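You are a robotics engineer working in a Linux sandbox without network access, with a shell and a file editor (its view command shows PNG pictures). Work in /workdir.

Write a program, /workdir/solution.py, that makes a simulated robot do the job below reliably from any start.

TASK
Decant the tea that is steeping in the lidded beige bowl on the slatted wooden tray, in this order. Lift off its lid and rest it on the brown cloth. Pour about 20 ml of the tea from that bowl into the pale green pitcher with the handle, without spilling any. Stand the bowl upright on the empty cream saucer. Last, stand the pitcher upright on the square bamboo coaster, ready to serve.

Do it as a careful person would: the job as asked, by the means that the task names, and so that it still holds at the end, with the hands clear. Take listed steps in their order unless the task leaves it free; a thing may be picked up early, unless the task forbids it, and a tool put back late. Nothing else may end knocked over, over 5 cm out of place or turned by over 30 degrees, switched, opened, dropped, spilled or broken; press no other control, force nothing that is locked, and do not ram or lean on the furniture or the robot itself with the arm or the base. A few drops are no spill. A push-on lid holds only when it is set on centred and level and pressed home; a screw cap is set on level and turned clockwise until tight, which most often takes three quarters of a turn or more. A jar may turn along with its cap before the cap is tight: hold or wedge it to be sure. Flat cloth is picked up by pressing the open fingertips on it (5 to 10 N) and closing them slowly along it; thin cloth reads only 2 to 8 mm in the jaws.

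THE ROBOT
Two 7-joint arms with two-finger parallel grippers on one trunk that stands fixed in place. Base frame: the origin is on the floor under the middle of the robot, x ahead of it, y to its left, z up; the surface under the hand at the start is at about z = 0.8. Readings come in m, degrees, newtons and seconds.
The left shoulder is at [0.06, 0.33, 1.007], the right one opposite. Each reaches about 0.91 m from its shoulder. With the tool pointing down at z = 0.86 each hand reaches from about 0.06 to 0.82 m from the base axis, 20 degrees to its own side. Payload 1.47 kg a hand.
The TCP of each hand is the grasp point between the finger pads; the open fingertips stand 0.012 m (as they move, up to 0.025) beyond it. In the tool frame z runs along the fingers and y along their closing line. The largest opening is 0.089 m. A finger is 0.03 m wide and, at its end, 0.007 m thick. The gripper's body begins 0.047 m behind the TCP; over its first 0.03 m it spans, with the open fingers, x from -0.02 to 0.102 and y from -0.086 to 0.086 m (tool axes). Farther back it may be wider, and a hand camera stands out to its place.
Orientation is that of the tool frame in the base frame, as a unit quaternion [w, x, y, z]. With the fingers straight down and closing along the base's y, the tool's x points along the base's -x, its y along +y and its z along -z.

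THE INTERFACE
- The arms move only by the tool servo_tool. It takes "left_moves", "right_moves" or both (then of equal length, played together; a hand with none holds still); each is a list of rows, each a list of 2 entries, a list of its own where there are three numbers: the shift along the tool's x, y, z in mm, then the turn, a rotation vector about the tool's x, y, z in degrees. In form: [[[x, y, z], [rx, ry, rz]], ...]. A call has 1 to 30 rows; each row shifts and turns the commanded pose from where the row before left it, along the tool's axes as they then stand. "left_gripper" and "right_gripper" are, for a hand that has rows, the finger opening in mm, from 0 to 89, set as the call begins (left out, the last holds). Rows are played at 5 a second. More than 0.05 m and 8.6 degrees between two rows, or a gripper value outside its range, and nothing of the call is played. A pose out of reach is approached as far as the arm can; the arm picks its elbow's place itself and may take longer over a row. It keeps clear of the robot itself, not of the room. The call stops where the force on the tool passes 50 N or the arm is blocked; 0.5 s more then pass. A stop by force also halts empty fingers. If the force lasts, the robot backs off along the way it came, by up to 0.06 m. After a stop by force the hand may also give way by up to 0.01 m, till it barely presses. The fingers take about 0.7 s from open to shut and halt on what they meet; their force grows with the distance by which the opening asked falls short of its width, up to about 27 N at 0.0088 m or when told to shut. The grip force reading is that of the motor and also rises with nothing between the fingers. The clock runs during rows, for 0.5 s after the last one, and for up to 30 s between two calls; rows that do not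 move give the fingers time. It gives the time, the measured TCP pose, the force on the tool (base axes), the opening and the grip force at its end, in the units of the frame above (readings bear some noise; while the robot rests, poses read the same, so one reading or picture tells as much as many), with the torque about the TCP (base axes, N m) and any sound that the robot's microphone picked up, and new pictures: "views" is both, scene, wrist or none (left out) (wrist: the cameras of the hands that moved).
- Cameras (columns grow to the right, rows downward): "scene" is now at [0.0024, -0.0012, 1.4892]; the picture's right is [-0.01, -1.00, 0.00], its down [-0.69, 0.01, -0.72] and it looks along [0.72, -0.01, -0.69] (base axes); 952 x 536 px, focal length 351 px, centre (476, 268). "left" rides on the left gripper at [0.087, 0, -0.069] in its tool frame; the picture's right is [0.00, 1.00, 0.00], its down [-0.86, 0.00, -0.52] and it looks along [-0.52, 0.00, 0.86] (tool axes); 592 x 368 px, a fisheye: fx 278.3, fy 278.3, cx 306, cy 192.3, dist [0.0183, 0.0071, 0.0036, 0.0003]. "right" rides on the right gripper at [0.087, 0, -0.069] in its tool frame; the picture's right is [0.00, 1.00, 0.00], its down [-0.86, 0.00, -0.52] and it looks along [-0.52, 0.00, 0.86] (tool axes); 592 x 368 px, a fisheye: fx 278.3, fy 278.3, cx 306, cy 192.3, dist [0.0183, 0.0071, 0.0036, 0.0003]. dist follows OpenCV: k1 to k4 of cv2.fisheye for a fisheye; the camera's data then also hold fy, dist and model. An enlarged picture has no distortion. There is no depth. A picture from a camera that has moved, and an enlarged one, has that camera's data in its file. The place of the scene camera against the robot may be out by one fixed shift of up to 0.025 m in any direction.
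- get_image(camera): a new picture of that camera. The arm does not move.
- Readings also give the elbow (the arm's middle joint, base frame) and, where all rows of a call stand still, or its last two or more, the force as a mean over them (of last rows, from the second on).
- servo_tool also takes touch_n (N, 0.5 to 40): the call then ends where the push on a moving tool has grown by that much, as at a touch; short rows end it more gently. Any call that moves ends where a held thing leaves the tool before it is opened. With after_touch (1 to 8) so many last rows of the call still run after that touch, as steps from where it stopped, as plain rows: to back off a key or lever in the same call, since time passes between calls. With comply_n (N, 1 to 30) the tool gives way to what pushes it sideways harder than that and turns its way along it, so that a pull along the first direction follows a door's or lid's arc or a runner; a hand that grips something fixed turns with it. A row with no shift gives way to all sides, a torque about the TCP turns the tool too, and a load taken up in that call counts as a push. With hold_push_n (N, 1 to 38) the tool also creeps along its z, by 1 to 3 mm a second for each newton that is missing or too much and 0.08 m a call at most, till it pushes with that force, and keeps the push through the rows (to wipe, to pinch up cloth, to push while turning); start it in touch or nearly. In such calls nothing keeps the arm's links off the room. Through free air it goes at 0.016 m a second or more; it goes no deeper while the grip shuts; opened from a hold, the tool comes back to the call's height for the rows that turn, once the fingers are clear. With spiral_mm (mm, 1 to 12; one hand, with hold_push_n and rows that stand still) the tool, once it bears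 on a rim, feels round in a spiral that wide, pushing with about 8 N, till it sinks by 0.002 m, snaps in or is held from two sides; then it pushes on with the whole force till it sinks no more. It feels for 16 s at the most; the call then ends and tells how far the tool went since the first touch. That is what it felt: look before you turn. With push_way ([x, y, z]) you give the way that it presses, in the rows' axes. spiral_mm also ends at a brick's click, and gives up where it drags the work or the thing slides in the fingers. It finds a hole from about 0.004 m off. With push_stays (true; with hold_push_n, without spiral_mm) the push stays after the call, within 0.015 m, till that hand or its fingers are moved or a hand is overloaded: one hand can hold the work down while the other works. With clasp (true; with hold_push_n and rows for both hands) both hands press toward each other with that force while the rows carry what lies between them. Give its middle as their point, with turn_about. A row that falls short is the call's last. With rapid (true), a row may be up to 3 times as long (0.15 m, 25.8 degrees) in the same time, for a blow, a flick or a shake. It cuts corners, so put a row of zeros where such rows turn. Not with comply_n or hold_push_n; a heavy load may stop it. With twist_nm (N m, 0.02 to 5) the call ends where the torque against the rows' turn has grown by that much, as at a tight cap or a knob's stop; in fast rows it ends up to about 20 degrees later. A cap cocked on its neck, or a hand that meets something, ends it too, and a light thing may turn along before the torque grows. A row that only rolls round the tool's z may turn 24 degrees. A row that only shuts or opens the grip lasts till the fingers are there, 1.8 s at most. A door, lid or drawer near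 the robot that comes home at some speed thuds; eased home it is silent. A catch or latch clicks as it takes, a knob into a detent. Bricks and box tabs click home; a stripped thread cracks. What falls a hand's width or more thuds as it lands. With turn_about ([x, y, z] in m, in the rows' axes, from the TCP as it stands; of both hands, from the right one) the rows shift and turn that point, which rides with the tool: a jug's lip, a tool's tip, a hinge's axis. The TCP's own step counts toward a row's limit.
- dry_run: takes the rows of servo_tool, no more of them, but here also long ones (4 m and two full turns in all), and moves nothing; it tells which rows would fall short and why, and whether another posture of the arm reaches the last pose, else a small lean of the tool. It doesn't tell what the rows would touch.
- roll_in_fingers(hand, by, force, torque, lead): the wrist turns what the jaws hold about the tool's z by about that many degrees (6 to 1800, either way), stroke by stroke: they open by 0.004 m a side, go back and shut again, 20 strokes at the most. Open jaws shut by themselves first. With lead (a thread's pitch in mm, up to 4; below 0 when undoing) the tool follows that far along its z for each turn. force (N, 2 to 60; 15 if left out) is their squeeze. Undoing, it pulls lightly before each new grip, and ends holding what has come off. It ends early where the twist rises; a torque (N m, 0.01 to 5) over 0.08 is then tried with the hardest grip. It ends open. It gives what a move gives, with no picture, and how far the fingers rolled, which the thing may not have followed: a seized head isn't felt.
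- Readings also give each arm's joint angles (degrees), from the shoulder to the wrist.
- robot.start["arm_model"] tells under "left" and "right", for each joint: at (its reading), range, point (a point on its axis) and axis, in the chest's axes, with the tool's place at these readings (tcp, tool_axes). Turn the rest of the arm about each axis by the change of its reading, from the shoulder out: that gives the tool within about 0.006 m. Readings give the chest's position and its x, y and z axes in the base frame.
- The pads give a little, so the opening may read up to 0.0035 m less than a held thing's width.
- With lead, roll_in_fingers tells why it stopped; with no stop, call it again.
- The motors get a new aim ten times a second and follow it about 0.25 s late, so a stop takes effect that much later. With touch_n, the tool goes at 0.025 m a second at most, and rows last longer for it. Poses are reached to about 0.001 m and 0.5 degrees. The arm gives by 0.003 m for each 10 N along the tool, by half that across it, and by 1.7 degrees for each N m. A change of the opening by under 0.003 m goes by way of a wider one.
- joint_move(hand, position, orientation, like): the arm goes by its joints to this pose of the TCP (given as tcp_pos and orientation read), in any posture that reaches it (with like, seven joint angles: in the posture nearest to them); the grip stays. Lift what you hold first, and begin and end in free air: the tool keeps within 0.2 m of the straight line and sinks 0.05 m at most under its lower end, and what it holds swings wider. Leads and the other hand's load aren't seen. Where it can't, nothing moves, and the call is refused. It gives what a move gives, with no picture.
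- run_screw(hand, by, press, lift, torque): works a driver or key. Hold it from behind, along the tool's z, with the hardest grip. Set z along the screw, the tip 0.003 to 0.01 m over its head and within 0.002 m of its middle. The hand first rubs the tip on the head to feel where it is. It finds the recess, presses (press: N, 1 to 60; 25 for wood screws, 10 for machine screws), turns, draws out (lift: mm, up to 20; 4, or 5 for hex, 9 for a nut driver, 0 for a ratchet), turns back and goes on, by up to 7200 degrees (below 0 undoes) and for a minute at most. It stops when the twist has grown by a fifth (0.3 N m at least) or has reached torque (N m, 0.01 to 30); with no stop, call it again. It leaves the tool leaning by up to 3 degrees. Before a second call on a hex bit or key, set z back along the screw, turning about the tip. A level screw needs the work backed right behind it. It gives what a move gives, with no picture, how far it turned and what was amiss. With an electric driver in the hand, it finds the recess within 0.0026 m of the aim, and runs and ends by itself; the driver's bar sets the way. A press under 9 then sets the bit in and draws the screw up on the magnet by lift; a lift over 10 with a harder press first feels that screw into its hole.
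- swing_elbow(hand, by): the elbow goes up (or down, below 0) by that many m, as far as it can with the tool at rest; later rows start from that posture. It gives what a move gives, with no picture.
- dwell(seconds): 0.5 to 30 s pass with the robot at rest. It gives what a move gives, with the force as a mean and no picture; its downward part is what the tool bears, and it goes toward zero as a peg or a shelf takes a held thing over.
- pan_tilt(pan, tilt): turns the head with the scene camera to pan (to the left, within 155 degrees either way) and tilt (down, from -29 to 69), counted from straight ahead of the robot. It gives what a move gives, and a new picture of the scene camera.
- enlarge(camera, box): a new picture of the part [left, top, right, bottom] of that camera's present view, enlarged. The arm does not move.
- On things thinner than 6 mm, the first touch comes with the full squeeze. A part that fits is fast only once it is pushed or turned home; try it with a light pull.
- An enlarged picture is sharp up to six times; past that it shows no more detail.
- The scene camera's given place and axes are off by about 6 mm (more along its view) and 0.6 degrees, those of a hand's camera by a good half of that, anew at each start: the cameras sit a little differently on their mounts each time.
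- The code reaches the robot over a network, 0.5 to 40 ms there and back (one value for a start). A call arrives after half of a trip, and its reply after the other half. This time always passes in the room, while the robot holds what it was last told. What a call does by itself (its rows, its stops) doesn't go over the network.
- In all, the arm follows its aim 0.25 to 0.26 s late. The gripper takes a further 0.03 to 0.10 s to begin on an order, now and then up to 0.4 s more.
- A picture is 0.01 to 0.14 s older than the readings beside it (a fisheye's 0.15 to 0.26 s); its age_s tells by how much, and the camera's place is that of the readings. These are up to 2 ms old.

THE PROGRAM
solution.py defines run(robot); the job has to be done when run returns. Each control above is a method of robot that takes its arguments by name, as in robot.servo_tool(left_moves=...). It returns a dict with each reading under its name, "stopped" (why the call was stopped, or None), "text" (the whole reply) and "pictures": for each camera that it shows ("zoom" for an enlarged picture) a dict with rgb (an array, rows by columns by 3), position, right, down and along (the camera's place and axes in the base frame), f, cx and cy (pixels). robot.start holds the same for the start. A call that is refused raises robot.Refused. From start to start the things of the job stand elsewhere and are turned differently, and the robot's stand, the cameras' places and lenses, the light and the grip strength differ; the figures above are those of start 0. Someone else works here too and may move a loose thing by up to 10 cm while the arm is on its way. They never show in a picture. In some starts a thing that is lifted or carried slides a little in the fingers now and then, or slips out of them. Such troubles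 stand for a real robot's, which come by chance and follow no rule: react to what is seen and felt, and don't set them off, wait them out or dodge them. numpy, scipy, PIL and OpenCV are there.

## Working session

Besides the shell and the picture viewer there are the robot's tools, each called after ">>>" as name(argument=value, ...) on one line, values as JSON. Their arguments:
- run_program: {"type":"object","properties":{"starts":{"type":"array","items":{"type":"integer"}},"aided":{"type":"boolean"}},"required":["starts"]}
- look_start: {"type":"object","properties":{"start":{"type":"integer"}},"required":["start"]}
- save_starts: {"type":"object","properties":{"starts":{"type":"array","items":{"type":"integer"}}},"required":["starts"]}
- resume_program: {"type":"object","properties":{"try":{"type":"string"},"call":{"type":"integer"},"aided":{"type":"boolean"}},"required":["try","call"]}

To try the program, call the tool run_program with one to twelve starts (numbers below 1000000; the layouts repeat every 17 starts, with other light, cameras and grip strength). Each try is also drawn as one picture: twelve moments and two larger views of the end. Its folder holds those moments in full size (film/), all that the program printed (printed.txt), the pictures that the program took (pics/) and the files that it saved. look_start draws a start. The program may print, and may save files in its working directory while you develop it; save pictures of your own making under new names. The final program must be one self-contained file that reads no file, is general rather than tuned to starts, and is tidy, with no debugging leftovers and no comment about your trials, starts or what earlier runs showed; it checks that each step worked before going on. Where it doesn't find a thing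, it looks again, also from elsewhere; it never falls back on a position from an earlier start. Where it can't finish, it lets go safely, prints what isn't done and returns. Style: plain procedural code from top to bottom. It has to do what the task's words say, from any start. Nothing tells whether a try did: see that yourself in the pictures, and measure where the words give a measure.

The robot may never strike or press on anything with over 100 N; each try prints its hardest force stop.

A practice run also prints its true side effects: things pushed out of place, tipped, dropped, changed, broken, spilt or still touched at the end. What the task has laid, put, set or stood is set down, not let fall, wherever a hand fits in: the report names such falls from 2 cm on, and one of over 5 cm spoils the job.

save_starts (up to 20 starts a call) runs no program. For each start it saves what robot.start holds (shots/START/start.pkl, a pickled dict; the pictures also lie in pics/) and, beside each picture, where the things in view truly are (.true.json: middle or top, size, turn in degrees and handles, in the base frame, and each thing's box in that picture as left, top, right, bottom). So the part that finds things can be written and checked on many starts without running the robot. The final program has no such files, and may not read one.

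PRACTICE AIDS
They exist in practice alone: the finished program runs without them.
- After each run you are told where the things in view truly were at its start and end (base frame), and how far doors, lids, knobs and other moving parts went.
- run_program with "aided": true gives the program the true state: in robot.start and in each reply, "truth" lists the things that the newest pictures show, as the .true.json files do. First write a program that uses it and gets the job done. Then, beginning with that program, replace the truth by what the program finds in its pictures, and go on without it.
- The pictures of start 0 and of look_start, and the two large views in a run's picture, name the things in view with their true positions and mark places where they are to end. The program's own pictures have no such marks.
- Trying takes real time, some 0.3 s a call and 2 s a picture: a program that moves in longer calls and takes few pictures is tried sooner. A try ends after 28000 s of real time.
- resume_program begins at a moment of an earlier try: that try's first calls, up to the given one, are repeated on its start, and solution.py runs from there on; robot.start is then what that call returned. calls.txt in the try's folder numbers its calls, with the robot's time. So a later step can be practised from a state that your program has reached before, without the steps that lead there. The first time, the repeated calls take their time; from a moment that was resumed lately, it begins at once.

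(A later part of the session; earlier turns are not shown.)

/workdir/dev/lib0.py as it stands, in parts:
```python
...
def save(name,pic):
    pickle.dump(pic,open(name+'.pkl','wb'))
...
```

```bash
cd /workdir && python - <<'E'
import glob
from PIL import Image, ImageDraw
tiles=[]
def tile(f,label):
    im=Image.open(f).convert('RGB')
    w,h=im.size
    im=im.crop((w//2-170,h-300,w//2+190,h)).resize((312,260))
    ImageDraw.Draw(im).text((4,4),label,fill=(255,255,0))
    return im
for s in range(330,340):
    fs=sorted(glob.glob(f'runs/079_start{s}/pics/*.png'))
    tiles.append(tile(fs[-1],f'{s} last {fs[-1].split("/")[-1]}'))
for s in (332,337):
    fs=sorted(glob.glob(f'runs/079_start{s}/pics/*.png'))
    for f in fs[-6:-1]:
        tiles.append(tile(f,f'{s} {f.split("/")[-1]}'))
M=Image.new('RGB',(312*5,260*4))
for i,t in enumerate(tiles): M.paste(t,(312*(i%5),260*(i//5)))
M.save('dev/montage_079.png')
E
cmp solution.py runs/079_start339/solution.py && echo same; grep -nE "open\(|pickle|truth|imwrite|\.save\(|start ?[0-9]" solution.py; sed -n 1,14p solution.py
```

```text
same
"""Decant tea: lid onto the cloth, 20 ml into the pitcher, bowl onto the saucer, pitcher onto the coaster.

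Lengths are in metres, angles in degrees, volumes in ml; places are in the base frame.
"""
from collections import namedtuple

import cv2
import numpy as np
from scipy.optimize import least_squares
from scipy.spatial.transform import Rotation

UP = np.array([0.0, 0.0, 1.0])
SHOULDER = {"left": np.array([0.06, 0.33]), "right": np.array([0.06, -0.33])}
INWARD = {"left": -1, "right": 1}  # sign of a turn toward the robot's middle
```

View /workdir/dev/montage_079.png

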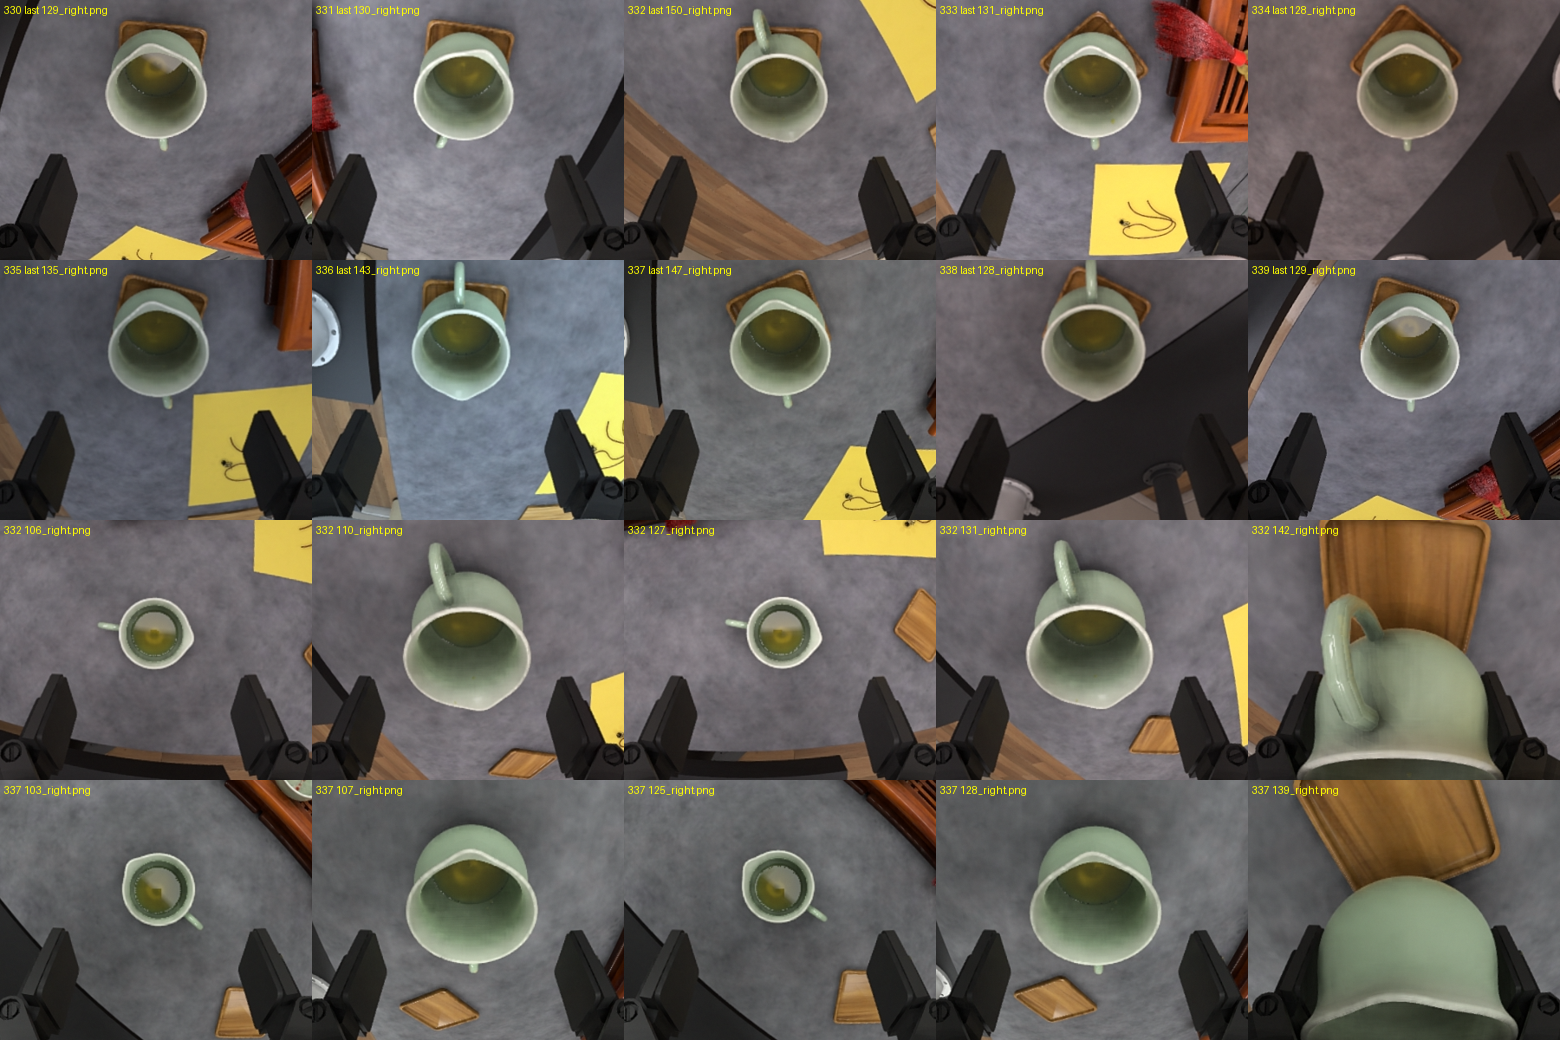

